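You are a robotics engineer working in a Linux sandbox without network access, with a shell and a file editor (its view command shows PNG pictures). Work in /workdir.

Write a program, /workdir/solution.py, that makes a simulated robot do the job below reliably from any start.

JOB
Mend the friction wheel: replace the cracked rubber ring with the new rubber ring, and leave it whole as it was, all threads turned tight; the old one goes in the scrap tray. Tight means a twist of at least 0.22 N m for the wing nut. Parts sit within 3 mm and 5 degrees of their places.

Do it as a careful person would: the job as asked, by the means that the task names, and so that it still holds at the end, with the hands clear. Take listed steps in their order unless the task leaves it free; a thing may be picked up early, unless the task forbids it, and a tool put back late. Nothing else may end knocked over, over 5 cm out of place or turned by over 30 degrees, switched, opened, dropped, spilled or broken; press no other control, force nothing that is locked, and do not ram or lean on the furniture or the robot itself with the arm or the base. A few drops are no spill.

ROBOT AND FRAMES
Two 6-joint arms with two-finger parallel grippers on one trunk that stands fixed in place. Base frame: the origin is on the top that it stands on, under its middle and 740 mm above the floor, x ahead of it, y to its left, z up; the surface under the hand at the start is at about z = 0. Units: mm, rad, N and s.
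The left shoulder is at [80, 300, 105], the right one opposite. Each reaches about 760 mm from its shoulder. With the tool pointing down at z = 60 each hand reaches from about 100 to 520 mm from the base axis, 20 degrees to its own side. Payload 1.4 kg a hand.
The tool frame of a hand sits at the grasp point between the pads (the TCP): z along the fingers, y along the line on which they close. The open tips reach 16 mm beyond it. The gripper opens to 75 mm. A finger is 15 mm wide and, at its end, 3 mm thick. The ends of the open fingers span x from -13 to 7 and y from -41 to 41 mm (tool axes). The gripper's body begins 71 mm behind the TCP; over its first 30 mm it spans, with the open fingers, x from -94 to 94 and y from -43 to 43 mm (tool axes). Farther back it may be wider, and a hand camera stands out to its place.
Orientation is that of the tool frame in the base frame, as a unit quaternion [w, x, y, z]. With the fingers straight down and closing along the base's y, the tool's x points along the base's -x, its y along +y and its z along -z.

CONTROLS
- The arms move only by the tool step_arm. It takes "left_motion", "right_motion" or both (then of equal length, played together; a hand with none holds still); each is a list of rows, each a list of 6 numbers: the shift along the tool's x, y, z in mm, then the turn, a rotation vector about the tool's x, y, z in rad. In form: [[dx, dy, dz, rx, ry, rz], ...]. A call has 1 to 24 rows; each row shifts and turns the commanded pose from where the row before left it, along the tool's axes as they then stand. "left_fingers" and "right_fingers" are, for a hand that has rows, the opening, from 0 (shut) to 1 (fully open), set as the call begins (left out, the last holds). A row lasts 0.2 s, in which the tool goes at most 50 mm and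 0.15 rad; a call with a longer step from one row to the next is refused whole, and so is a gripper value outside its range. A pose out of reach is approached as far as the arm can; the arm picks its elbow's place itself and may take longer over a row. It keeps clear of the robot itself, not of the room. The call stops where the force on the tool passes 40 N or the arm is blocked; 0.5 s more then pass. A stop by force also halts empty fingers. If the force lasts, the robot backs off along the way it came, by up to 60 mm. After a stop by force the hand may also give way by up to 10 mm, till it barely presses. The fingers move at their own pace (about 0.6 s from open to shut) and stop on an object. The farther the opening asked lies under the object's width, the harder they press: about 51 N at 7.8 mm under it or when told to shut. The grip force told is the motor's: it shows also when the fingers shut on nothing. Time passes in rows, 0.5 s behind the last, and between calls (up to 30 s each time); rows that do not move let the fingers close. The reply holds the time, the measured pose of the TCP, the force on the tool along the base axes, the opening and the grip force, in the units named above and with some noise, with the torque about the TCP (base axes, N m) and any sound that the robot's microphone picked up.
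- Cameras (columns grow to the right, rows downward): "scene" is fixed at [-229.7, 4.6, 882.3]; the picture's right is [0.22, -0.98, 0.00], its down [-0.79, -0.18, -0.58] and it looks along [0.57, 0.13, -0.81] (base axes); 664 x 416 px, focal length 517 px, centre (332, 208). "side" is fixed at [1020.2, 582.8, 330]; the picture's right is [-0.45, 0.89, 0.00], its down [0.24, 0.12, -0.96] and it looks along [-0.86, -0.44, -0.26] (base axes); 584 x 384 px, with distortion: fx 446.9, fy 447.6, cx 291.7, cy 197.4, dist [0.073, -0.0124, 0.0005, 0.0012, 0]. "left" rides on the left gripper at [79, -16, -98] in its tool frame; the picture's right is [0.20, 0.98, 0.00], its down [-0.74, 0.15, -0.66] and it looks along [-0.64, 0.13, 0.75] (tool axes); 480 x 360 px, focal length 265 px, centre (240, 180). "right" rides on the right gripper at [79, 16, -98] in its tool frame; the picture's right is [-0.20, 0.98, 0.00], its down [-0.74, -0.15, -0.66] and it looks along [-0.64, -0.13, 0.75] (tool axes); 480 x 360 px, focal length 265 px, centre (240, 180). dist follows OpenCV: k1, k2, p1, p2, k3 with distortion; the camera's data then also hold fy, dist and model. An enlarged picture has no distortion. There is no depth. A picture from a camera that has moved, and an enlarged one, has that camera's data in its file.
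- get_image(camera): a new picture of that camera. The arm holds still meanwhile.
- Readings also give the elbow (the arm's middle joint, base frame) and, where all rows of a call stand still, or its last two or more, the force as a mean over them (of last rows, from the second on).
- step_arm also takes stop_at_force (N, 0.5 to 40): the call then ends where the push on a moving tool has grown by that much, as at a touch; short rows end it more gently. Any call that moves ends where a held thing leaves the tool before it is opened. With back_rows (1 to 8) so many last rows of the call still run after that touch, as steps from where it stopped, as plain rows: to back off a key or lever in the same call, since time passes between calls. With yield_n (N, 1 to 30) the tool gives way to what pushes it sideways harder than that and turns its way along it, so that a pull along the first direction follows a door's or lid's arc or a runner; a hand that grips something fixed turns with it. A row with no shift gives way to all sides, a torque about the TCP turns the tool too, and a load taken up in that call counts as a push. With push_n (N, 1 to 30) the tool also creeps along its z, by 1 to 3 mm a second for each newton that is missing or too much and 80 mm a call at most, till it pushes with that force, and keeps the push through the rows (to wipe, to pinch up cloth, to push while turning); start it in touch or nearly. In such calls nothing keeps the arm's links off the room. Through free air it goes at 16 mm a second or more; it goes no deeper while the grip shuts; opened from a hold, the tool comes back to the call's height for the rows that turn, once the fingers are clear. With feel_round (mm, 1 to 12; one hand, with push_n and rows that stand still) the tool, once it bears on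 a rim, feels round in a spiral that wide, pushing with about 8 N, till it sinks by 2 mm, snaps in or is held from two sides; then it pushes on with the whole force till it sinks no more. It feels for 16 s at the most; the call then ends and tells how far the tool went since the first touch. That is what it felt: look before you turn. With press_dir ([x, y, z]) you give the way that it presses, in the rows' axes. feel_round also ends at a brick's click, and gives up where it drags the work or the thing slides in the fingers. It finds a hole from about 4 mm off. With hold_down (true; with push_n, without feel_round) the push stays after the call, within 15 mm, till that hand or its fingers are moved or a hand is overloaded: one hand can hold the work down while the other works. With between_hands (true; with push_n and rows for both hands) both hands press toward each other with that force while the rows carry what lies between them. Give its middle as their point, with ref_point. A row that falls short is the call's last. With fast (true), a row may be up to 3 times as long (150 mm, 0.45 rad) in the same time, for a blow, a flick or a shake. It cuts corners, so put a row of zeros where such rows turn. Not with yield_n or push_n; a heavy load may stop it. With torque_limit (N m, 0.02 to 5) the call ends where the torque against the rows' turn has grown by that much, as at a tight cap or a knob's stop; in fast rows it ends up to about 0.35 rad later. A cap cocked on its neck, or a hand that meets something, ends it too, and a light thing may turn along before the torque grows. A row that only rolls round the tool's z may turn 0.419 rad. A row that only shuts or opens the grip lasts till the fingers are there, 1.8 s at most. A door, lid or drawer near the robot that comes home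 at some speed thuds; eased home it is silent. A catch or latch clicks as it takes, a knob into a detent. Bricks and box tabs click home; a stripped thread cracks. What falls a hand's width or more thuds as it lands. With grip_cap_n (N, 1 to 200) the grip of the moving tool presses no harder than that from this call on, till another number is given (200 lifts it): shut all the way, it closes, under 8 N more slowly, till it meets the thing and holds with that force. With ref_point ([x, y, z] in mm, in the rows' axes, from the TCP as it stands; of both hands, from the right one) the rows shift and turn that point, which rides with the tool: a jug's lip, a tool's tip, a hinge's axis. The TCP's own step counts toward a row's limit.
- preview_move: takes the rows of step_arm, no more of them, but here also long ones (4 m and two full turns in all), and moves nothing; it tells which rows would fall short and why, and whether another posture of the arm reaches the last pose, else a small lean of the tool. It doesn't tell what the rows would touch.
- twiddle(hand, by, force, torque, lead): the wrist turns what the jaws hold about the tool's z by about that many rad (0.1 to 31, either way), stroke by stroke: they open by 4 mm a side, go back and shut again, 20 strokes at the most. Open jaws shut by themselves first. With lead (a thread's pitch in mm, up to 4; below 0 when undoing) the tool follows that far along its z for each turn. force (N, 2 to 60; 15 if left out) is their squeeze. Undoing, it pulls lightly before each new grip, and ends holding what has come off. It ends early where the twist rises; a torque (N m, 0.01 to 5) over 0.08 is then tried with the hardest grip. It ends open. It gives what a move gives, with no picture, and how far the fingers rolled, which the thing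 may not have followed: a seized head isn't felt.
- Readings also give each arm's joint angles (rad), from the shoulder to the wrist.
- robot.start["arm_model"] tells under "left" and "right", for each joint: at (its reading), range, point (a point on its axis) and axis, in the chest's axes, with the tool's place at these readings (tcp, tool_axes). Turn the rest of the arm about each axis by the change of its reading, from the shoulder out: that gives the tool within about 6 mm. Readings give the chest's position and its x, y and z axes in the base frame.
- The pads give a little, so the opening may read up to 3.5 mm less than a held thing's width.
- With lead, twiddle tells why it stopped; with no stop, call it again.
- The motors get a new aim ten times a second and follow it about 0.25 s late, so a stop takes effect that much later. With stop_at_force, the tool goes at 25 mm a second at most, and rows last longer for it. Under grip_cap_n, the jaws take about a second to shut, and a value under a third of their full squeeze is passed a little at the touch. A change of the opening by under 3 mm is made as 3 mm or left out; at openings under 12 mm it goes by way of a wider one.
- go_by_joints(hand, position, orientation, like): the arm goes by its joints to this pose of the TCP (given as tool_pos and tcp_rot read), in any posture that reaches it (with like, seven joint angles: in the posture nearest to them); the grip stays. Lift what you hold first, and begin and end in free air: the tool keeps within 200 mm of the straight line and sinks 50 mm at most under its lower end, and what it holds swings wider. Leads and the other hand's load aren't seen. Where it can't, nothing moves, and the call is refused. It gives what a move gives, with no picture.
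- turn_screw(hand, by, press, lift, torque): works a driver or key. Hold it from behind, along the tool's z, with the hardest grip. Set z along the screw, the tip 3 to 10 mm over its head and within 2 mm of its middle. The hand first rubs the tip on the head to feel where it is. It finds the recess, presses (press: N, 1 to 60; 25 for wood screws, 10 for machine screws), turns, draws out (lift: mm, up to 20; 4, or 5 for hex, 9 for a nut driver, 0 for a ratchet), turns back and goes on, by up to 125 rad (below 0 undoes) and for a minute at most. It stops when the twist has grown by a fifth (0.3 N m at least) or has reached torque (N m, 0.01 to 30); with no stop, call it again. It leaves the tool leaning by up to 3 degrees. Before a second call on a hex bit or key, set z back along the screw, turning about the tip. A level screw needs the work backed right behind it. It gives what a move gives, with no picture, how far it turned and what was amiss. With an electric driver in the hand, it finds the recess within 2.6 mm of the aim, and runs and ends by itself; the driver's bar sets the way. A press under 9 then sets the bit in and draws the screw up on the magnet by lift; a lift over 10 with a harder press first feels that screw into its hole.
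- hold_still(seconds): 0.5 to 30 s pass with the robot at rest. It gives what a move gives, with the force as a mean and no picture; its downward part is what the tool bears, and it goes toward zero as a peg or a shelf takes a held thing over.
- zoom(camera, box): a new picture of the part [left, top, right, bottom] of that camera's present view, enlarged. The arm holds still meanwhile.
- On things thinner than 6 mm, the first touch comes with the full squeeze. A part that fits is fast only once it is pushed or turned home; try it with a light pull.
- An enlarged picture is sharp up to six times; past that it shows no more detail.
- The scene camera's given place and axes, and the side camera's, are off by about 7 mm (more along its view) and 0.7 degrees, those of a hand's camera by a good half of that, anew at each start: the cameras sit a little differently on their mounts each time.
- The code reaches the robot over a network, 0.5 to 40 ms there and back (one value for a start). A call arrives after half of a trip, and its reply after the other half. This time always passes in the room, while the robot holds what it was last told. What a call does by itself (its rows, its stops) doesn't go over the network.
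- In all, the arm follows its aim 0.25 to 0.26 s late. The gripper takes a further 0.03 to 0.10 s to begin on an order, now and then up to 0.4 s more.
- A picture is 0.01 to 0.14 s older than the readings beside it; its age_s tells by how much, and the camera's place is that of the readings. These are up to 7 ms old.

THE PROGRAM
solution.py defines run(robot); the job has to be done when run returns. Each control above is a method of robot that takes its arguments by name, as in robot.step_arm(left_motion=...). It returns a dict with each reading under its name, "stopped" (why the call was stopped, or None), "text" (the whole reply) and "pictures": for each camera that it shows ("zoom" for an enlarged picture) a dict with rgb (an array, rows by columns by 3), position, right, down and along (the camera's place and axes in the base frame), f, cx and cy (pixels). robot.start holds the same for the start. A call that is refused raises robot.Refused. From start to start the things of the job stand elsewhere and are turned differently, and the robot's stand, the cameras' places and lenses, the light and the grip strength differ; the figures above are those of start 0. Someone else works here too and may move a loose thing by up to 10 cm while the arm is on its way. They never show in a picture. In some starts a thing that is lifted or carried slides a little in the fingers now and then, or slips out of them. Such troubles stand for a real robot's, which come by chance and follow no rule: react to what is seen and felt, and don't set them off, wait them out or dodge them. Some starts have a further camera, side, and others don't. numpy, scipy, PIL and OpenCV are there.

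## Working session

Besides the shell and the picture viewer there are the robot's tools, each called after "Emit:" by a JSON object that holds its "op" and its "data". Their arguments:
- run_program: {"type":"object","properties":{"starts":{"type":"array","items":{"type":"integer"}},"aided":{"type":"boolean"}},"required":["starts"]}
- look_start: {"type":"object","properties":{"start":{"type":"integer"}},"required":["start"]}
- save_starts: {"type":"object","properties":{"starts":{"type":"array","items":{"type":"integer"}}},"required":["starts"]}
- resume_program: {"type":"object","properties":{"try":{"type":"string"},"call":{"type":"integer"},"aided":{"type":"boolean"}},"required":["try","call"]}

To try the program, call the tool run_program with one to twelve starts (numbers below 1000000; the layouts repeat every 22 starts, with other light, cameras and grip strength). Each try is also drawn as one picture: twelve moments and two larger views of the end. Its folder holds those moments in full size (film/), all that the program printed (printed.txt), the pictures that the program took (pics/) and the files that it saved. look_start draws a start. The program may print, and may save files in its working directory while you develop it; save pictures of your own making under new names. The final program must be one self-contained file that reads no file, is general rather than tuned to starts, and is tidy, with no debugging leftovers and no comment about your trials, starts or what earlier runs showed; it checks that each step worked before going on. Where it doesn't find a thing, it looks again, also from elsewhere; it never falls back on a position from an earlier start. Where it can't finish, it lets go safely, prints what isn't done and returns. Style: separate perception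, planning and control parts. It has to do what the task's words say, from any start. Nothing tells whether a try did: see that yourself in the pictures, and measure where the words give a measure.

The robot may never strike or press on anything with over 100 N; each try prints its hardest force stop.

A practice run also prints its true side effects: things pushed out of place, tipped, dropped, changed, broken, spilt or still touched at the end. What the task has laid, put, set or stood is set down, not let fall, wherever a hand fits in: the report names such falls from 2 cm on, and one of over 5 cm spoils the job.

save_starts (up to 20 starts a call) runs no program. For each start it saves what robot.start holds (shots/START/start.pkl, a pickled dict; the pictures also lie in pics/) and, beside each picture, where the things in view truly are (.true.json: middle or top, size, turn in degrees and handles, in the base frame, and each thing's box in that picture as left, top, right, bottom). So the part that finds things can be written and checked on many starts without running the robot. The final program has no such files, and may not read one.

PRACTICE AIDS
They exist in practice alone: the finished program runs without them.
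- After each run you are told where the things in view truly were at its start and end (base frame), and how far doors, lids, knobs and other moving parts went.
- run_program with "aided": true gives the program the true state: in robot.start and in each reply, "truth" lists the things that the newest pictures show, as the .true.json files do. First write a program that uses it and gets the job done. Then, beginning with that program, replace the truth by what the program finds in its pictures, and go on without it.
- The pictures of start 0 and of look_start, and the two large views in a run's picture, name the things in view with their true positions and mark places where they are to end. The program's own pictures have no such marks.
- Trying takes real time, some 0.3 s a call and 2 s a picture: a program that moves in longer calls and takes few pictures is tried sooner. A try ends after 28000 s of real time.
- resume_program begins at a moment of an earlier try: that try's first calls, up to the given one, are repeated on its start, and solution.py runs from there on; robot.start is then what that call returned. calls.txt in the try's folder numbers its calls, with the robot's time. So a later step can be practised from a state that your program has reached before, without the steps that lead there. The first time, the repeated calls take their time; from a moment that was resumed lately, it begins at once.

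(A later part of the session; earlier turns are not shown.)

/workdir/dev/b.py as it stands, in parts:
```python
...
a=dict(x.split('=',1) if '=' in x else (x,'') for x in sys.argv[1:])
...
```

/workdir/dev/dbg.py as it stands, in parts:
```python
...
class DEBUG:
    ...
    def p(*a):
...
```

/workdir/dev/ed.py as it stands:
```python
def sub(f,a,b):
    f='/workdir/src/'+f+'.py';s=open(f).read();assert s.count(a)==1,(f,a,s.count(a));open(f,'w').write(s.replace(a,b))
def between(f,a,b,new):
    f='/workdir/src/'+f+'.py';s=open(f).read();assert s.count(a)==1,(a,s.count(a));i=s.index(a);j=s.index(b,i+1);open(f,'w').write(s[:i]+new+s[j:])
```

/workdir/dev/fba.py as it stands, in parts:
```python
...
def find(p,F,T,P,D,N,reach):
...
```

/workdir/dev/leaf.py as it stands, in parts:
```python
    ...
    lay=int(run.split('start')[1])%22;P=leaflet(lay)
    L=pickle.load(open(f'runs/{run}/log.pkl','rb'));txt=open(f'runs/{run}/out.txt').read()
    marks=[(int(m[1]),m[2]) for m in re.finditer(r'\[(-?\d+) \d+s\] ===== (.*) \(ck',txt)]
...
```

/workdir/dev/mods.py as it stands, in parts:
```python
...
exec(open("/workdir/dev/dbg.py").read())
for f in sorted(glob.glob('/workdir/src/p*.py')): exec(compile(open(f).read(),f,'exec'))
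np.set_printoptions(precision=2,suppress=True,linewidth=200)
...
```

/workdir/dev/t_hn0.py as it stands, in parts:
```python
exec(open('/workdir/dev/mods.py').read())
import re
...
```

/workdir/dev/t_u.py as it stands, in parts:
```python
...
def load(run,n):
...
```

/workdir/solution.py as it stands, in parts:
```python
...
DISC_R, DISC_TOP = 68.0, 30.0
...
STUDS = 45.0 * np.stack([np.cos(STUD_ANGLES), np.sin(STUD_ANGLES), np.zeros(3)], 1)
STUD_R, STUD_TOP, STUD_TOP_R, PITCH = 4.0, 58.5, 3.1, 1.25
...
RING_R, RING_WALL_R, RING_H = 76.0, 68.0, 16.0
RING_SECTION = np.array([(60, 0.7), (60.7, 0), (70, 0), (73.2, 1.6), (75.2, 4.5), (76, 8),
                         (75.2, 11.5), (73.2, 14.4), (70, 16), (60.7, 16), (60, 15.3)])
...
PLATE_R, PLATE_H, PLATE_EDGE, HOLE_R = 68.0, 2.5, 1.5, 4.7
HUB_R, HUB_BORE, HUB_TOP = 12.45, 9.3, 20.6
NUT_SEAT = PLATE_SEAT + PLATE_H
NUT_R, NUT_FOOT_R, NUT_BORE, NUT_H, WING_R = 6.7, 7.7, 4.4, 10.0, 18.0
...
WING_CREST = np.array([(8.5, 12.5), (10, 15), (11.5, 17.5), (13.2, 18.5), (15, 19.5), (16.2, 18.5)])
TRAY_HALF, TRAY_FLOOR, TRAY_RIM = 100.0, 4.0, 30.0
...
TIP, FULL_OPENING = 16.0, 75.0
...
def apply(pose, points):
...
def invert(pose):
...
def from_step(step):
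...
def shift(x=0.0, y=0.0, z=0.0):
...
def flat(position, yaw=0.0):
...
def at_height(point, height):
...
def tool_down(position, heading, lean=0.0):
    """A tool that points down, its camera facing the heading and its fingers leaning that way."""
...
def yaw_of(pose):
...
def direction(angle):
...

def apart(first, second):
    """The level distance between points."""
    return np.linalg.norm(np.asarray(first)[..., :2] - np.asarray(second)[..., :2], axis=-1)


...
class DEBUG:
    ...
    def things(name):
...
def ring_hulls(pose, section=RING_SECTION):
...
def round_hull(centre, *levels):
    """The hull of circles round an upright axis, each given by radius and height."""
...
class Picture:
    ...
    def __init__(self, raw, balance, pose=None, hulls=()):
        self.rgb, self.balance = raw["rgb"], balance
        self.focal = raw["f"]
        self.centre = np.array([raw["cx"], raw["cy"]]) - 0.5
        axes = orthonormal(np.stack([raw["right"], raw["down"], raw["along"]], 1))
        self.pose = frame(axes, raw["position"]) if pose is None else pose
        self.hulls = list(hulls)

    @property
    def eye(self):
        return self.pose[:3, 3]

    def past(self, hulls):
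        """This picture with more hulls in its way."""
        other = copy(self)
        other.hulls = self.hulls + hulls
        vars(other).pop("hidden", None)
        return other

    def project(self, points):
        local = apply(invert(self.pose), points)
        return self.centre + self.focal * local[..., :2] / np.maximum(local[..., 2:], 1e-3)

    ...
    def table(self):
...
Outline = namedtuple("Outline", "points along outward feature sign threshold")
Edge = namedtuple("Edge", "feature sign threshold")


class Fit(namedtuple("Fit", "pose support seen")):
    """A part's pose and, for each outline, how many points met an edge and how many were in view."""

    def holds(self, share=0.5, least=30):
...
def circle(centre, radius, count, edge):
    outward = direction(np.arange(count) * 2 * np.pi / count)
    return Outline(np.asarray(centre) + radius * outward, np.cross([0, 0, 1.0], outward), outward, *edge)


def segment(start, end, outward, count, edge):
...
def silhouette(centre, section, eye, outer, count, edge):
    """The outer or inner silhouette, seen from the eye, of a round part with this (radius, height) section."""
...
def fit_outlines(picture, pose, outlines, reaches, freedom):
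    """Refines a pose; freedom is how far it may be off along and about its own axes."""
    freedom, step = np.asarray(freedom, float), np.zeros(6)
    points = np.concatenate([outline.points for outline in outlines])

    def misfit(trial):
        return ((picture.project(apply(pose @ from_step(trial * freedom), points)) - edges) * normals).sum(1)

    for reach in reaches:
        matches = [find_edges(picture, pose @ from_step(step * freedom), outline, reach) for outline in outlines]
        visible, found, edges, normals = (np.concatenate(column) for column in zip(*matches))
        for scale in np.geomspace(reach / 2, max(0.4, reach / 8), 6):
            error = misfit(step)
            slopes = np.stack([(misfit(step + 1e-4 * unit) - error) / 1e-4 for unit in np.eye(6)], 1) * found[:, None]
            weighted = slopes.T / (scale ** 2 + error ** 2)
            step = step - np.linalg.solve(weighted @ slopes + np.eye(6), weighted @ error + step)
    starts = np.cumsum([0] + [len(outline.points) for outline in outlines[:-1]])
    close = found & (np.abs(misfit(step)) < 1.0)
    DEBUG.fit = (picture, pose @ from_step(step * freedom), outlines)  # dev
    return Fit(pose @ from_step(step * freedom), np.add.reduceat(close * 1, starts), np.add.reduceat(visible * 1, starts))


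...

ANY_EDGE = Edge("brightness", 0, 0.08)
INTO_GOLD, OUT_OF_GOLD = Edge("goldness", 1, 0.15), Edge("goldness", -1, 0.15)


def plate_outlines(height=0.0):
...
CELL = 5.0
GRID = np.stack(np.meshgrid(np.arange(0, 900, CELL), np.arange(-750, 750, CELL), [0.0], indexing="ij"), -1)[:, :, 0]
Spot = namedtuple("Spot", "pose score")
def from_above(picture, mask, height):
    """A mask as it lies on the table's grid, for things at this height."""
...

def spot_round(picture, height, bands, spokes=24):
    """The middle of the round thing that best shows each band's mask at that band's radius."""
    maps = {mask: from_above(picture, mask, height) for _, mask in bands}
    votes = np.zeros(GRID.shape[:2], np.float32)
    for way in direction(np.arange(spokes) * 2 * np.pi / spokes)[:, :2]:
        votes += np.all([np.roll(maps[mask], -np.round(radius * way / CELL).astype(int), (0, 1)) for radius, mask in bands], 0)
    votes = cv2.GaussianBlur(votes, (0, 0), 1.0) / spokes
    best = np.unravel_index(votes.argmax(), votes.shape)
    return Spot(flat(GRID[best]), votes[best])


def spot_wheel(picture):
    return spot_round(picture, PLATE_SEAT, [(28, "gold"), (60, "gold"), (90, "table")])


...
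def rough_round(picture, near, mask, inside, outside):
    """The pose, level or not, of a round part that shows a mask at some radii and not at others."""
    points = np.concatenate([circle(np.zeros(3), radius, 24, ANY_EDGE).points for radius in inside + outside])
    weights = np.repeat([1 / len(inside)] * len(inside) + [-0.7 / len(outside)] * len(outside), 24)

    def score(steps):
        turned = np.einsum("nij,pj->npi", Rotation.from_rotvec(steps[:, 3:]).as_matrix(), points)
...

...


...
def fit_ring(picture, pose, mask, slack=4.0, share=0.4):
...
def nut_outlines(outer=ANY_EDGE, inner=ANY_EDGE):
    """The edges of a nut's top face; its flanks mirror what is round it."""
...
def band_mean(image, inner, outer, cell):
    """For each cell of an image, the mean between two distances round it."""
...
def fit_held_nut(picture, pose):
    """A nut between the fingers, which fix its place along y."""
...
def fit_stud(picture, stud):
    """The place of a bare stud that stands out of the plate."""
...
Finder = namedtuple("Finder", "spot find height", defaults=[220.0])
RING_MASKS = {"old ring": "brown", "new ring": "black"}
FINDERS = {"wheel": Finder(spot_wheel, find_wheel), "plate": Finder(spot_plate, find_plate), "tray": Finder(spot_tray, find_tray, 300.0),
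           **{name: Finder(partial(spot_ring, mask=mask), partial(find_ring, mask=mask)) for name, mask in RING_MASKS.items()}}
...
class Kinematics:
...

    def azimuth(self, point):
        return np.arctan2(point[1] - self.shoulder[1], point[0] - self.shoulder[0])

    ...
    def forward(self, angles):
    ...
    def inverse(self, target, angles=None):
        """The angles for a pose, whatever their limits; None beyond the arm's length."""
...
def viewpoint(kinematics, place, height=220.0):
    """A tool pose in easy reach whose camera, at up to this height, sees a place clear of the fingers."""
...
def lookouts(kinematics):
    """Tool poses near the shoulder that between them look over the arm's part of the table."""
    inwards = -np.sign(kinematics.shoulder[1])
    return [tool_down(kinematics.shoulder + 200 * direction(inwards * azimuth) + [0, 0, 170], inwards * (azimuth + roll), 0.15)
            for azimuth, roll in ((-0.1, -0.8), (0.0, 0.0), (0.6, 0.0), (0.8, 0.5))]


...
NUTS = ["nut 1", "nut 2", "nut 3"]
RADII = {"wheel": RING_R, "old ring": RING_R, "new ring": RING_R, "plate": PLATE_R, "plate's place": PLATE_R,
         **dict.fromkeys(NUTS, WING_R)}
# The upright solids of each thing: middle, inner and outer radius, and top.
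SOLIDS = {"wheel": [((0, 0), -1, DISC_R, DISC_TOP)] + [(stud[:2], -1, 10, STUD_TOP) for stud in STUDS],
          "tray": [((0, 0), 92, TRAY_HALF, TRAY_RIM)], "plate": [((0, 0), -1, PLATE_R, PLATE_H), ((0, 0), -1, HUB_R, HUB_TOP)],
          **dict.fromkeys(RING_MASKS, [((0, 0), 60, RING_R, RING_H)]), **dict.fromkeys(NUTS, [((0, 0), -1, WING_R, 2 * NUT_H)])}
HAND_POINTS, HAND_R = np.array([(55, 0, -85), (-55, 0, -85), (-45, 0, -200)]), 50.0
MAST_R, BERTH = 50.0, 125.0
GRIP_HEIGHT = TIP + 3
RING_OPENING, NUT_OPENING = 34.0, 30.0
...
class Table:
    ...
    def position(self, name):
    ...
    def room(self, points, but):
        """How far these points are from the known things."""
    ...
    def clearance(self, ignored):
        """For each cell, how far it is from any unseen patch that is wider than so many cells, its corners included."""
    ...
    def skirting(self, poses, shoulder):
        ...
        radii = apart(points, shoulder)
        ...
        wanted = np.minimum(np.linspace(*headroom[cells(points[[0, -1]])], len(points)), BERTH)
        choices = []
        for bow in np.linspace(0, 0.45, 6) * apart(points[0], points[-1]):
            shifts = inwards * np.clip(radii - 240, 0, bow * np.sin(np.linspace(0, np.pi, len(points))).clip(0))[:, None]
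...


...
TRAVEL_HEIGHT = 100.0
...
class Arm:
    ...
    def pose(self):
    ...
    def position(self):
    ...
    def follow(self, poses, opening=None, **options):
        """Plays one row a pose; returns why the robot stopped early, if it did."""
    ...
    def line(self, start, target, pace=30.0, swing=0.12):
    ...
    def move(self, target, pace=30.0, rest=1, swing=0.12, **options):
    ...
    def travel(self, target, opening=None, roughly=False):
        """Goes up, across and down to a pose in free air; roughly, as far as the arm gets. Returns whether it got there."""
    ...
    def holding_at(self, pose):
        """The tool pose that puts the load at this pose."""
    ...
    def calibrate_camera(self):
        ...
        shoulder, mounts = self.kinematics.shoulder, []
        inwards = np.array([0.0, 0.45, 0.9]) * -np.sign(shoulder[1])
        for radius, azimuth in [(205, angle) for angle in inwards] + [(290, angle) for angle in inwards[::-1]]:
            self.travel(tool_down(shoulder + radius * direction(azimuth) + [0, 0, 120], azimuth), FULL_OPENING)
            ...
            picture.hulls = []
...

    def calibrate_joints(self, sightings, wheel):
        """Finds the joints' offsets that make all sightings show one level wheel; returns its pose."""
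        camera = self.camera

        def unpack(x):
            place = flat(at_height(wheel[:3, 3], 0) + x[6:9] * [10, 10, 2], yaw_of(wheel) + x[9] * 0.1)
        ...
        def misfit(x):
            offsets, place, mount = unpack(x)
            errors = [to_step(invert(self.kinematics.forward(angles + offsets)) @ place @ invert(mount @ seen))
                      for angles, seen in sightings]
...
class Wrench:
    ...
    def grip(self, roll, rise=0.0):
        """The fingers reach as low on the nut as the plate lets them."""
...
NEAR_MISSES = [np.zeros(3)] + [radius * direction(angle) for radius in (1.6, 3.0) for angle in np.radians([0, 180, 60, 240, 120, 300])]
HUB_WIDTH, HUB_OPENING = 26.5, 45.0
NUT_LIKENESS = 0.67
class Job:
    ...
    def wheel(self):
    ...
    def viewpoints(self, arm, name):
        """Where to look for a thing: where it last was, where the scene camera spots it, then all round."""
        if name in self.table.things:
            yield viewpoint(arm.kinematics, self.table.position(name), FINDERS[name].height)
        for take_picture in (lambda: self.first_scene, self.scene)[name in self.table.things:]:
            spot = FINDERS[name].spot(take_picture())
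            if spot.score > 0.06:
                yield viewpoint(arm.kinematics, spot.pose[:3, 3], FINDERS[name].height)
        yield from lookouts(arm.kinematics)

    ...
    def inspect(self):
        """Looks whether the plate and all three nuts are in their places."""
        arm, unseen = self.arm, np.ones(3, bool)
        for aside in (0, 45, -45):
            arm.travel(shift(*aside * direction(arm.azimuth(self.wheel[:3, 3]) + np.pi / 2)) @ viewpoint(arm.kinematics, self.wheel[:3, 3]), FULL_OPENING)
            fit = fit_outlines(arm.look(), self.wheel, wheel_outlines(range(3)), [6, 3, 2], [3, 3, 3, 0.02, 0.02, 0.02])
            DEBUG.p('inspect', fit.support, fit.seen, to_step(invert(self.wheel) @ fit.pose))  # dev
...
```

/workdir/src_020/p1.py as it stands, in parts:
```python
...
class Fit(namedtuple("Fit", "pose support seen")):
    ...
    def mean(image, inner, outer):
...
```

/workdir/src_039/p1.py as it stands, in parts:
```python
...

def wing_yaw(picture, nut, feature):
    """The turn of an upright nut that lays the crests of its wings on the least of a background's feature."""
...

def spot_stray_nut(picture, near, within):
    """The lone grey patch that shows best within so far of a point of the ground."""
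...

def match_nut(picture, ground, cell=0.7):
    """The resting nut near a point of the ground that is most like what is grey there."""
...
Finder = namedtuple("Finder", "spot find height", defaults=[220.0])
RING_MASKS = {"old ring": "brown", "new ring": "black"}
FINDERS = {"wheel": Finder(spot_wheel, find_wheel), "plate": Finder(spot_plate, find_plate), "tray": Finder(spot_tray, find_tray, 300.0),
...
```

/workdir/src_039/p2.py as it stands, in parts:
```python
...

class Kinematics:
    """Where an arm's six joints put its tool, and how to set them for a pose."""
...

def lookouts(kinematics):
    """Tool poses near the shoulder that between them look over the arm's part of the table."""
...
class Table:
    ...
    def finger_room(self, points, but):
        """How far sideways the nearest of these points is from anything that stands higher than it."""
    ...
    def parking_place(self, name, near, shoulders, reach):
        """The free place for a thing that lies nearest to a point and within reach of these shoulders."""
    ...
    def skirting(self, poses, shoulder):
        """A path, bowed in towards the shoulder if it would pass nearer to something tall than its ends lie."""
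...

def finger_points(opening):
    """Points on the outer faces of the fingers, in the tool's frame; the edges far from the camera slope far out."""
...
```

```bash
cd /workdir && cat > /tmp/e.py <<'E'
exec(open('/workdir/dev/ed.py').read())
between('p1','def fit_held_nut(','def fit_stud(','''def fit_held_nut(picture, pose):
    """A nut between the fingers, which fix its place along y but may have let it slide along x."""
    outlines = nut_outlines()
    trials = [fit_outlines(picture, pose @ shift(x=slide), outlines, [14, 7, 4], [3, 0.3, 3, 0, 0, 0]) for slide in range(-6, 7, 3)]
    best = max(trials, key=lambda trial: trial.support.sum())
    fit = fit_outlines(picture, best.pose, outlines, [5, 2], [2, 0.3, 2, 0, 0.05, 0])
    return fit.pose if fit.holds(0.45, 30) else None


''')
E
python /tmp/e.py; python dev/b.py final; cp solution.py /tmp/final.py; wc /tmp/final.py; cat > dev/lint.py <<'E'
import ast,re,sys,collections
src=open(sys.argv[1]).read();tree=ast.parse(src)
names=collections.Counter(re.findall(r'[A-Za-z_]\w*',src))
defs=[]
for n in ast.walk(tree):
    if isinstance(n,(ast.FunctionDef,ast.ClassDef)): defs.append(n.name)
    if isinstance(n,ast.Name) and isinstance(n.ctx,ast.Store) and n.id.isupper(): defs.append(n.id)
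    if isinstance(n,ast.alias): defs.append(n.asname or n.name)
    if isinstance(n,ast.Attribute) and isinstance(n.ctx,ast.Store): defs.append(n.attr)
print('once:',[d for d in defs if names[d]<2])
for f in ast.walk(tree):
    if isinstance(f,ast.FunctionDef):
        st={n.id for n in ast.walk(f) if isinstance(n,ast.Name) and isinstance(n.ctx,ast.Store)}|{a.arg for a in f.args.args}
        ld={n.id for n in ast.walk(f) if isinstance(n,ast.Name) and isinstance(n.ctx,ast.Load)}
        u=st-ld-{'_','self'}
        if u: print('unused in',f.name,u)
L=src.splitlines()
print('longest',max(map(len,L)),'>130:',sum(len(l)>130 for l in L),'>120:',sum(len(l)>120 for l in L))
print([l for l in L if re.search(r'DEBUG|# dev|open\(|pickle|truth|print\(',l)])
E
python dev/lint.py /tmp/final.py; awk 'length>125 {print length": "FNR}' /tmp/final.py | tr '\n' ' '
```

```text
 1936 10395 91250 /tmp/final.py
once: ['run']
longest 154 >130: 8 >120: 35
['    def in_the_open(self, point):', '                if spot.score > 0.3 and self.table.in_the_open(spot.pose[:3, 3]):', '        print(f"Stopped, as {failure}. Not done: {\'; \'.join(name for name, _ in steps)}.")', '        print(f"The hands are not clear, as {failure}.")']
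131: 155 127: 429 127: 465 132: 657 137: 673 127: 674 127: 785 127: 798 128: 799 132: 853 133: 1265 137: 1320 128: 1377 135: 1440 127: 1461 127: 1545 129: 1569 154: 1908 
```

```bash
cd /workdir && for f in src/p*.py; do awk -v f=$f 'length>120 && !/# dev$/ {print substr(f,5,2)":"FNR": "$0}' $f; done
```

```text
p1:26:     return np.concatenate([radius * direction(np.arange(16) * np.pi / 8) + at_height(centre, height) for radius, height in levels])
p1:230:     return Fit(pose @ from_step(step * freedom), np.add.reduceat(close * 1, starts), np.add.reduceat(visible * 1, starts))
p1:265:     flanks = [segment(at_height(STUD_R * side, STUD_TOP - 5), at_height(STUD_R * side, STUD_TOP - 1), side, 6, INTO_GOLD)
p1:278:     return [silhouette(np.zeros(3), RING_SECTION, eye, sign > 0, 120, Edge(feature, sign, threshold)) for sign in (1, -1)]
p1:302:         votes += np.all([np.roll(maps[mask], -np.round(radius * way / CELL).astype(int), (0, 1)) for radius, mask in bands], 0)
p1:338:     marks = np.concatenate([circle(stud + [0, 0, height], radius, 12, ANY_EDGE).points for stud in STUDS for radius in (2, 4)])
p1:405:     return fit_ring(picture, rough_round(picture, near, mask, [63, 73], [50, 86]) @ shift(z=-RING_H / 2), mask, 6.0, 0.5)
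p1:412:         outlines = [segment(middle + end * 42 * along, middle + end * 84 * along, outward, 15, Edge("redness", -1, 0.15))
p1:421:     crests = np.array([(side * radius, y, height) for radius, height in WING_CREST for side in (-1, 1) for y in (-1, 0, 1)])
p1:483:     scores = band_mean(grey, 0, 10, 2.0) + band_mean(grey, 0, 20, 2.0) - 4 * band_mean(grey, 26, 36, 2.0) / (seen + 0.01)
p1:519:         overlap, weight = cv2.matchTemplate(grey, image, cv2.TM_CCORR), cv2.matchTemplate(seen, image ** 2, cv2.TM_CCORR)
p1:530:     trials = [fit_outlines(picture, pose @ shift(x=slide), outlines, [14, 7, 4], [3, 0.3, 3, 0, 0, 0]) for slide in range(-6, 7, 3)]
p1:546: FINDERS = {"wheel": Finder(spot_wheel, find_wheel), "plate": Finder(spot_plate, find_plate), "tray": Finder(spot_tray, find_tray, 300.0),
p1:547:            **{name: Finder(partial(spot_ring, mask=mask), partial(find_ring, mask=mask)) for name, mask in RING_MASKS.items()}}
p2:46:             error = weights * np.r_[target[:3, 3] - pose[:3, 3], cv2.Rodrigues(target[:3, :3] @ pose[:3, :3].T)[0][:, 0]]
p2:55:         return angles is not None and np.all(np.abs(angles - self.limits.mean(1)) < np.ptp(self.limits, axis=1) / 2 - margin)
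p2:101:             angles = kinematics.inverse(tool) if (tool[:3, 3] - kinematics.shoulder) @ direction(azimuth) > 120 else None
p2:110:     return [tool_down(kinematics.shoulder + 200 * direction(inwards * azimuth) + [0, 0, 170], inwards * (azimuth + roll), 0.15)
p2:123:           "tray": [((0, 0), 92, TRAY_HALF, TRAY_RIM)], "plate": [((0, 0), -1, PLATE_R, PLATE_H), ((0, 0), -1, HUB_R, HUB_TOP)],
p2:124:           **dict.fromkeys(RING_MASKS, [((0, 0), 60, RING_R, RING_H)]), **dict.fromkeys(NUTS, [((0, 0), -1, WING_R, 2 * NUT_H)])}
p2:178:         hulls = [apply(things[nut], round_hull((0, 0), (12, 0), (WING_R + 4, 10), (WING_R + 4, 21))) for nut in NUTS if nut != name]
p2:180:             hulls += [apply(things["wheel"], round_hull(stud, (HOLE_R, NUT_SEAT), (HOLE_R, STUD_TOP + 1))) for stud in STUDS]
p2:192:                 radii = np.linalg.norm(local[local[:, 2] < top - 4, :2] - middle, np.inf if name == "tray" else 2, axis=1)
p2:217:         room, footing, headroom = self.room(GRID, [name]) - RADII[name], self.clearance(7) - RADII[name], self.headroom()
p2:234:             shifts = inwards * np.clip(radii - 240, 0, bow * np.sin(np.linspace(0, np.pi, len(points))).clip(0))[:, None]
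p3:193:         """Goes up, across and down to a pose in free air; roughly, as far as the arm gets. Returns whether it got there."""
p3:231:         self.move(self.holding_at(flat(at_height(held[:3, 3], max(held[2, 3], TRAVEL_HEIGHT - GRIP_HEIGHT)), yaw_of(held))), pace=15)
p3:288:         drift = np.mean([self.kinematics.forward(angles) - self.kinematics.forward(angles + self.offsets) for angles, _ in sightings], 0)
p3:347:         poses = [self.arm.aim] * 2 + [above] * 2 + self.arm.line(above, turned, swing=0.4) + [turned, self.grip(roll, 12), down]
p4:7: NEAR_MISSES = [np.zeros(3)] + [radius * direction(angle) for radius in (1.6, 3.0) for angle in np.radians([0, 180, 60, 240, 120, 300])]
p4:28:         return [("find the wheel", self.get_ready), ("find the tray", self.survey), ("find the new ring", self.fetch_new_ring),
p4:116:         rounds = [radius * direction(arm.azimuth(last) + angle) for radius in (110, 230) for angle in np.arange(6) * np.pi / 3]
p4:141:         self.arm, self.helper = sorted((self.arm, self.helper), key=lambda arm: apart(arm.kinematics.shoulder, spot.pose[:3, 3]))
p4:147:         for roll, height, lean in ((0, 105, 0), (0.9, 102, 0), (1.7, 102, 0), (0, 115, 0.3), (-0.9, 102, 0), (-1.7, 102, 0)):
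p4:498:             arm.travel(shift(*aside * direction(arm.azimuth(self.wheel[:3, 3]) + np.pi / 2)) @ viewpoint(arm.kinematics, self.wheel[:3, 3]), FULL_OPENING)
```

```bash
cd /workdir && cat > /tmp/e.py <<'E'
exec(open('/workdir/dev/ed.py').read())
sub('p0','''def apart(first, second):''','''def spokes(count):
    """So many level directions, evenly spread."""
    return direction(np.arange(count) * 2 * np.pi / count)


def apart(first, second):''')
sub('p1','radius * direction(np.arange(16) * np.pi / 8) + at_height','radius * spokes(16) + at_height')
sub('p1','outward = direction(np.arange(count) * 2 * np.pi / count)','outward = spokes(count)')
sub('p1','''    DEBUG.fit = (picture, pose @ from_step(step * freedom), outlines)  # dev
    return Fit(pose @ from_step(step * freedom), np.add.reduceat(close * 1, starts), np.add.reduceat(visible * 1, starts))''',
'''    support, seen = (np.add.reduceat(flags.astype(int), starts) for flags in (close, visible))
    DEBUG.fit = (picture, pose @ from_step(step * freedom), outlines)  # dev
    return Fit(pose @ from_step(step * freedom), support, seen)''')
sub('p1','''    flanks = [segment(at_height(STUD_R * side, STUD_TOP - 5), at_height(STUD_R * side, STUD_TOP - 1), side, 6, INTO_GOLD)
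''','''    flanks = [segment(STUD_R * side + [0, 0, STUD_TOP - 5], STUD_R * side + [0, 0, STUD_TOP - 1], side, 6, INTO_GOLD)
''')
sub('p1','''    return [silhouette(np.zeros(3), RING_SECTION, eye, sign > 0, 120, Edge(feature, sign, threshold)) for sign in (1, -1)]''',
'''    return [silhouette(np.zeros(3), RING_SECTION, eye, outer, 120, Edge(feature, sign, threshold))
            for outer, sign in ((True, 1), (False, -1))]''')
between('p1','def spot_round(','def spot_wheel(','''def spot_round(picture, height, bands):
    """The middle of the round thing that best shows each band's mask at that band's radius."""
    maps = {mask: from_above(picture, mask, height) for _, mask in bands}
    ways, votes = spokes(24)[:, :2], np.zeros(GRID.shape[:2], np.float32)
    for way in ways:
        shifted = [np.roll(maps[mask], -np.round(radius * way / CELL).astype(int), (0, 1)) for radius, mask in bands]
        votes += np.all(shifted, 0)
    votes = cv2.GaussianBlur(votes, (0, 0), 1.0) / len(ways)
    best = np.unravel_index(votes.argmax(), votes.shape)
    return Spot(flat(GRID[best]), votes[best])


''')
sub('p1','marks = np.concatenate([circle(stud + [0, 0, height], radius, 12, ANY_EDGE).points for stud in STUDS for radius in (2, 4)])',
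 'marks = np.concatenate([stud + [0, 0, height] + radius * spokes(12) for stud in STUDS for radius in (2, 4)])')
sub('p1','points = np.concatenate([circle(np.zeros(3), radius, 24, ANY_EDGE).points for radius in inside + outside])',
 'points = np.concatenate([radius * spokes(24) for radius in inside + outside])')
sub('p1','''    return fit_ring(picture, rough_round(picture, near, mask, [63, 73], [50, 86]) @ shift(z=-RING_H / 2), mask, 6.0, 0.5)''',
'''    middle = rough_round(picture, near, mask, [63, 73], [50, 86])
    return fit_ring(picture, middle @ shift(z=-RING_H / 2), mask, slack=6.0, share=0.5)''')
sub('p1','15, Edge("redness", -1, 0.15))','15, OUT_OF_RED)')
sub('p1','''INTO_GOLD, OUT_OF_GOLD = Edge("goldness", 1, 0.15), Edge("goldness", -1, 0.15)

''','''''')
sub('p1','''ANY_EDGE = Edge("brightness", 0, 0.08)
''','')
sub('p1','''Edge = namedtuple("Edge", "feature sign threshold")
''','''Edge = namedtuple("Edge", "feature sign threshold")
ANY_EDGE = Edge("brightness", 0, 0.08)
INTO_GOLD, OUT_OF_GOLD = Edge("goldness", 1, 0.15), Edge("goldness", -1, 0.15)
OUT_OF_RED = Edge("redness", -1, 0.15)
''')
sub('p1','''    crests = np.array([(side * radius, y, height) for radius, height in WING_CREST for side in (-1, 1) for y in (-1, 0, 1)])''',
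'''    crests = np.array([(side * x, y, z) for x, z in WING_CREST for side in (-1, 1) for y in (-1, 0, 1)])''')
sub('p1','''    scores = band_mean(grey, 0, 10, 2.0) + band_mean(grey, 0, 20, 2.0) - 4 * band_mean(grey, 26, 36, 2.0) / (seen + 0.01)
''','''    around = band_mean(grey, 26, 36, 2.0) / (seen + 0.01)
    scores = band_mean(grey, 0, 10, 2.0) + band_mean(grey, 0, 20, 2.0) - 4 * around
''')
sub('p1','''        overlap, weight = cv2.matchTemplate(grey, image, cv2.TM_CCORR), cv2.matchTemplate(seen, image ** 2, cv2.TM_CCORR)
''','''        overlap = cv2.matchTemplate(grey, image, cv2.TM_CCORR)
        weight = cv2.matchTemplate(seen, image ** 2, cv2.TM_CCORR)
''')
sub('p1','''[3, 0.3, 3, 0, 0, 0]) for slide in range(-6, 7, 3)]''','''[3, 0.3, 3, 0, 0, 0])
              for slide in range(-6, 7, 3)]''')
sub('p1','''FINDERS = {"wheel": Finder(spot_wheel, find_wheel), "plate": Finder(spot_plate, find_plate), "tray": Finder(spot_tray, find_tray, 300.0),
           **{name: Finder(partial(spot_ring, mask=mask), partial(find_ring, mask=mask)) for name, mask in RING_MASKS.items()}}''',
'''FINDERS = {"wheel": Finder(spot_wheel, find_wheel),
           "plate": Finder(spot_plate, find_plate),
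           "tray": Finder(spot_tray, find_tray, 300.0),
           **{name: Finder(partial(spot_ring, mask=mask), partial(find_ring, mask=mask))
              for name, mask in RING_MASKS.items()}}''')
sub('p2','''            error = weights * np.r_[target[:3, 3] - pose[:3, 3], cv2.Rodrigues(target[:3, :3] @ pose[:3, :3].T)[0][:, 0]]
''','''            rotation = cv2.Rodrigues(target[:3, :3] @ pose[:3, :3].T)[0][:, 0]
            error = weights * np.r_[target[:3, 3] - pose[:3, 3], rotation]
''')
sub('p2','''        return angles is not None and np.all(np.abs(angles - self.limits.mean(1)) < np.ptp(self.limits, axis=1) / 2 - margin)''',
'''        low, high = self.limits.T
        return angles is not None and np.all((low + margin < angles) & (angles < high - margin))''')
sub('p2','''            angles = kinematics.inverse(tool) if (tool[:3, 3] - kinematics.shoulder) @ direction(azimuth) > 120 else None
''','''            ahead = (tool[:3, 3] - kinematics.shoulder) @ direction(azimuth)
            angles = kinematics.inverse(tool) if ahead > 120 else None
''')
sub('p2','''    inwards = -np.sign(kinematics.shoulder[1])
    return [tool_down(kinematics.shoulder + 200 * direction(inwards * azimuth) + [0, 0, 170], inwards * (azimuth + roll), 0.15)
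            for azimuth, roll in ((-0.1, -0.8), (0.0, 0.0), (0.6, 0.0), (0.8, 0.5))]''',
'''    views = kinematics.inwards * np.array([(-0.1, -0.8), (0.0, 0.0), (0.6, 0.0), (0.8, 0.5)])
    return [tool_down(kinematics.shoulder + 200 * direction(azimuth) + [0, 0, 170], azimuth + roll, 0.15)
            for azimuth, roll in views]''')
sub('p2','''    def azimuth(self, point):
        return np.arctan2(''','''    @property
    def inwards(self):
        """The sign of the azimuths on the other arm's side."""
        return -np.sign(self.shoulder[1])

    def azimuth(self, point):
        return np.arctan2(''')
sub('p3','inwards = np.array([0.0, 0.45, 0.9]) * -np.sign(shoulder[1])','azimuths = self.kinematics.inwards * np.array([0.0, 0.45, 0.9])')
sub('p3','[(205, angle) for angle in inwards] + [(290, angle) for angle in inwards[::-1]]','[(205, angle) for angle in azimuths] + [(290, angle) for angle in azimuths[::-1]]')
between('p2','# The upright solids of each thing','HAND_POINTS, HAND_R','''# The upright solids of each thing: middle, inner and outer radius, and top.
SOLIDS = {"wheel": [((0, 0), -1, DISC_R, DISC_TOP)] + [(stud[:2], -1, 10, STUD_TOP) for stud in STUDS],
          "tray": [((0, 0), 92, TRAY_HALF, TRAY_RIM)],
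          "plate": [((0, 0), -1, PLATE_R, PLATE_H), ((0, 0), -1, HUB_R, HUB_TOP)],
          **dict.fromkeys(RING_MASKS, [((0, 0), 60, RING_R, RING_H)]),
          **dict.fromkeys(NUTS, [((0, 0), -1, WING_R, 2 * NUT_H)])}
''')
sub('p2','''        hulls = [apply(things[nut], round_hull((0, 0), (12, 0), (WING_R + 4, 10), (WING_R + 4, 21))) for nut in NUTS if nut != name]
''','''        nut = round_hull((0, 0), (12, 0), (WING_R + 4, 10), (WING_R + 4, 21))
        hulls = [apply(things[other], nut) for other in NUTS if other != name]
''')
sub('p2','''            hulls += [apply(things["wheel"], round_hull(stud, (HOLE_R, NUT_SEAT), (HOLE_R, STUD_TOP + 1))) for stud in STUDS]
            return hulls + ring_hulls(things["wheel"], np.array([(PLATE_R - 1, NUT_SEAT), (2 * PLATE_R, NUT_SEAT)]))
''','''            studs = [round_hull(stud, (HOLE_R, NUT_SEAT), (HOLE_R, STUD_TOP + 1)) for stud in STUDS]
            off_plate = np.array([(PLATE_R - 1, NUT_SEAT), (2 * PLATE_R, NUT_SEAT)])
            return hulls + [apply(things["wheel"], stud) for stud in studs] + ring_hulls(things["wheel"], off_plate)
''')
sub('p2','''                radii = np.linalg.norm(local[local[:, 2] < top - 4, :2] - middle, np.inf if name == "tray" else 2, axis=1)
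''','''                beside = local[local[:, 2] < top - 4, :2] - middle
                radii = np.linalg.norm(beside, np.inf if name == "tray" else 2, axis=1)
''')
sub('p2','''        room, footing, headroom = self.room(GRID, [name]) - RADII[name], self.clearance(7) - RADII[name], self.headroom()
''','''        room, footing = self.room(GRID, [name]) - RADII[name], self.clearance(7) - RADII[name]
        headroom = self.headroom()
''')
sub('p2','''        choices = []
        for bow in''','''        arch, choices = np.sin(np.linspace(0, np.pi, len(points))).clip(0), []
        for bow in''')
sub('p2','bow * np.sin(np.linspace(0, np.pi, len(points))).clip(0))[:, None]','bow * arch)[:, None]')
sub('p3','"""Goes up, across and down to a pose in free air; roughly, as far as the arm gets. Returns whether it got there."""',
 '"""Goes up, across and down to a pose in free air, and tells whether it got there; roughly, it need not."""')
sub('p3','''        self.move(self.holding_at(flat(at_height(held[:3, 3], max(held[2, 3], TRAVEL_HEIGHT - GRIP_HEIGHT)), yaw_of(held))), pace=15)
''','''        height = max(held[2, 3], TRAVEL_HEIGHT - GRIP_HEIGHT)
        self.move(self.holding_at(flat(at_height(held[:3, 3], height), yaw_of(held))), pace=15)
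''')
sub('p3','''        camera = self.camera

        def unpack''','''        camera, forward = self.camera, self.kinematics.forward

        def unpack''')
sub('p3','invert(self.kinematics.forward(angles + offsets)) @ place','invert(forward(angles + offsets)) @ place')
sub('p3','np.mean([self.kinematics.forward(angles) - self.kinematics.forward(angles + self.offsets) for angles, _ in sightings], 0)',
 'np.mean([forward(angles) - forward(angles + self.offsets) for angles, _ in sightings], 0)')
sub('p3','''        poses = [self.arm.aim] * 2 + [above] * 2 + self.arm.line(above, turned, swing=0.4) + [turned, self.grip(roll, 12), down]
        self.arm.follow(poses, NUT_OPENING, fast=True)
''','''        over = [above] * 2 + self.arm.line(above, turned, swing=0.4) + [turned]
        self.arm.follow([self.arm.aim] * 2 + over + [self.grip(roll, 12), down], NUT_OPENING, fast=True)
''')
sub('p4','''NEAR_MISSES = [np.zeros(3)] + [radius * direction(angle) for radius in (1.6, 3.0) for angle in np.radians([0, 180, 60, 240, 120, 300])]''',
'''NEAR_MISSES = [np.zeros(3)] + [radius * way for radius in (1.6, 3.0) for way in spokes(6)[[0, 3, 1, 4, 2, 5]]]''')
sub('p4','''        return [("find the wheel", self.get_ready), ("find the tray", self.survey), ("find the new ring", self.fetch_new_ring),
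''','''        return [("find the wheel", self.get_ready),
                ("find the tray", self.survey),
                ("find the new ring", self.fetch_new_ring),
''')
sub('p4','''        rounds = [radius * direction(arm.azimuth(last) + angle) for radius in (110, 230) for angle in np.arange(6) * np.pi / 3]
        for aim in last + np.array([np.zeros(3)] + rounds):''','''        rounds = np.concatenate([np.zeros((1, 3)), 110 * spokes(6), 230 * spokes(6)])
        for aim in apply(flat(last, arm.azimuth(last)), rounds):''')
sub('p4','''        self.arm, self.helper = sorted((self.arm, self.helper), key=lambda arm: apart(arm.kinematics.shoulder, spot.pose[:3, 3]))
        arm, sightings = self.arm, []
''','''        arms = sorted((self.arm, self.helper), key=lambda arm: apart(arm.kinematics.shoulder, spot.pose[:3, 3]))
        self.arm, self.helper = arms
        arm, sightings = self.arm, []
''')
sub('p4','''        for roll, height, lean in ((0, 105, 0), (0.9, 102, 0), (1.7, 102, 0), (0, 115, 0.3), (-0.9, 102, 0), (-1.7, 102, 0)):''',
'''        for roll, height, lean in WHEEL_VIEWS:''')
sub('p4','''HUB_WIDTH, HUB_OPENING''','''# The roll, height and lean of the tool over the wheel while the arm is calibrated.
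WHEEL_VIEWS = [(0, 105, 0), (0.9, 102, 0), (1.7, 102, 0), (0, 115, 0.3), (-0.9, 102, 0), (-1.7, 102, 0)]
HUB_WIDTH, HUB_OPENING''')
sub('p4','''        arm, unseen = self.arm, np.ones(3, bool)
        for aside in (0, 45, -45):
            arm.travel(shift(*aside * direction(arm.azimuth(self.wheel[:3, 3]) + np.pi / 2)) @ viewpoint(arm.kinematics, self.wheel[:3, 3]), FULL_OPENING)
''','''        arm, centre, unseen = self.arm, self.wheel[:3, 3], np.ones(3, bool)
        view, sideways = viewpoint(arm.kinematics, centre), direction(arm.azimuth(centre) + np.pi / 2)
        for aside in (0, 45, -45):
            arm.travel(shift(*aside * sideways) @ view, FULL_OPENING)
''')
sub('p4','''        if name in self.table.things:
            yield viewpoint(arm.kinematics, self.table.position(name), FINDERS[name].height)
        for take_picture in (lambda: self.first_scene, self.scene)[name in self.table.things:]:
            spot = FINDERS[name].spot(take_picture())
            if spot.score > 0.06:
                yield viewpoint(arm.kinematics, spot.pose[:3, 3], FINDERS[name].height)
''','''        finder, scenes = FINDERS[name], [self.scene]
        if name in self.table.things:
            yield viewpoint(arm.kinematics, self.table.position(name), finder.height)
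        else:
            scenes.insert(0, lambda: self.first_scene)
        for scene in scenes:
            spot = finder.spot(scene())
            if spot.score > 0.06:
                yield viewpoint(arm.kinematics, spot.pose[:3, 3], finder.height)
''')
E
python /tmp/e.py && python dev/b.py final && cp solution.py /tmp/final.py && python dev/lint.py /tmp/final.py; awk 'length>120 {print FNR": "$0}' /tmp/final.py; grep -n "def finger_outlines" -A 14 /tmp/final.py; python - <<'E'
import re
s=open('/tmp/final.py').read()
print('triple blank',len(re.findall(r'\n\n\n\n',s)),'def without 2 blanks',re.findall(r'[^\n]\n\n(?:def|class) \w+',s),re.findall(r'[^\n#]\n(?:def|class) \w+',s))
E
```

```text
once: ['run']
longest 120 >130: 0 >120: 0
['    def in_the_open(self, point):', '                if spot.score > 0.3 and self.table.in_the_open(spot.pose[:3, 3]):', '        print(f"Stopped, as {failure}. Not done: {\'; \'.join(name for name, _ in steps)}.")', '        print(f"The hands are not clear, as {failure}.")']
369:def finger_outlines(opening):
370-    edges = [((4.2, 0, 16), (-3.3, 0, 16), (0, 0, 1)), ((-6.3, 0, 14.5), (-14.8, 0, 5.5), (-1, 0, 1)),
371-             ((-16.6, 0, 3), (-24.2, 0, -7.4), (-1, 0, 0.6)), ((5.8, 4.1, 8.8), (5.6, 8.2, -12.8), (0, 1, 0))]
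372-    offset = np.array([0, opening / 2, 0])
373-    return [segment((start + offset) * mirror, (end + offset) * mirror, outward * mirror, 12, Edge("value", 1, 0.08))
374-            for start, end, outward in edges for mirror in np.array([(1, -1, 1), (1, 1, 1)])]
375-
376-
377-def plate_outlines(height=0.0):
378-    return [circle((0, 0, height + PLATE_EDGE), PLATE_R, 160, OUT_OF_GOLD),
379-            circle((0, 0, height + HUB_TOP), HUB_BORE, 48, ANY_EDGE),
380-            circle((0, 0, height + HUB_TOP), HUB_R, 48, ANY_EDGE)]
381-
382-
383-def hole_outlines(eye):
triple blank 0 def without 2 blanks ['-\n\ndef frame'] []
```

```bash
cd /workdir && cat > /tmp/q.py <<'E'
import glob,pickle,numpy as np
def mod(d):
    g={};exec(open('/workdir/dev/mods.py').read().replace("'/workdir/src/p*.py'",f"'/workdir/{d}/p*.py'"),g);g['DEBUG'].margin=lambda *a:None;return g
A,B=mod('src_039'),mod('src')
def flat_(x):
    if x is None: return np.zeros(1)
    if isinstance(x,(list,tuple)): return np.concatenate([flat_(y) for y in x]) if len(x) else np.zeros(0)
    return np.asarray(x,float).ravel()
def cmp(name,f):
    a,b=flat_(f(A)),flat_(f(B));print(name,a.shape,'%.1e'%np.abs(a-b).max(),end='; ')
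run='039_start129'
for g in (A,B):
    g['P']={p.index:p for p in g['pics'](run)}
    ck=pickle.load(open(f'runs/{run}/ck_5.pkl','rb'))
    t=g['Table'].__new__(g['Table']);t.__dict__.update(ck['table']);g['T']=t
    k=g['Kinematics'].__new__(g['Kinematics']);k.__dict__.update(ck['arm']['kin']);g['K']=k
import re
T=open(f'runs/{run}/out.txt').read().splitlines()
for nm in ('wheel','tray','new ring','plate','old ring'):
    i=[int(re.match(r'\[(\d+)',l)[1]) for l in T if 'locate '+nm in l][-1]
    cmp(nm,lambda g:(lambda s:(s.pose,s.score,g['FINDERS'][nm].find(g['P'][i],s.pose if s.score>.1 else g['T'].things[nm])))(g['FINDERS'][nm].spot(g['P'][i])))
cmp('hulls',lambda g:g['T'].hulls('nut 1',0)+g['T'].hulls('nut 2',48.5))
cmp('park',lambda g:g['T'].parking_place('nut 1',np.array([300,100,0.]),[g['K'].shoulder],370))
cmp('lookouts',lambda g:g['lookouts'](g['K']))
cmp('view',lambda g:[g['viewpoint'](g['K'],np.array([x,100,0.]),300) for x in (200,400,700)])
cmp('near',lambda g:g['NEAR_MISSES'])
cmp('skirt',lambda g:g['T'].skirting([g['tool_down']([550,y,100],0.) for y in range(-200,400,50)],g['K'].shoulder))
cmp('fr',lambda g:g['T'].finger_room(g['apply'](g['tool_down']([400,127,60],0.3),g['finger_points'](30)),'nut 1'))
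i=[int(re.match(r'\[(\d+)',l)[1]) for l in T if 'search nut' in l][0]
print([l[:120] for l in T if 'search nut' in l][0])
gr=np.array([float(x) for x in re.search(r'\] search.*?\[(.*?)\]',[l for l in T if 'search nut' in l][0])[1].split()]);gr[2]=48.5 if gr[2]>30 else 0
cmp('stray',lambda g:g['spot_stray_nut'](g['P'][i],gr,30))
cmp('match',lambda g:g['match_nut'](g['P'][i],gr))
cmp('wing',lambda g:g['wing_yaw'](g['P'][i],g['flat'](gr),'goldness'))
E
python /tmp/q.py; python dev/b.py
```

```text
wheel (33,) 0.0e+00; tray (33,) 0.0e+00; new ring (33,) 0.0e+00; plate (33,) 0.0e+00; old ring (33,) 0.0e+00; hulls (2904,) 0.0e+00; park (3,) 0.0e+00; lookouts (64,) 0.0e+00; view (48,) 0.0e+00; near (39,) 0.0e+00; skirt (192,) 0.0e+00; fr (1,) 0.0e+00; [477 883s] search nut 3 0.82 0.94 [419.6  97.6  59.5] yaw -125 tilt 119.0 []
stray (17,) 0.0e+00; match (17,) 0.0e+00; wing (1,) 0.0e+00; 
```

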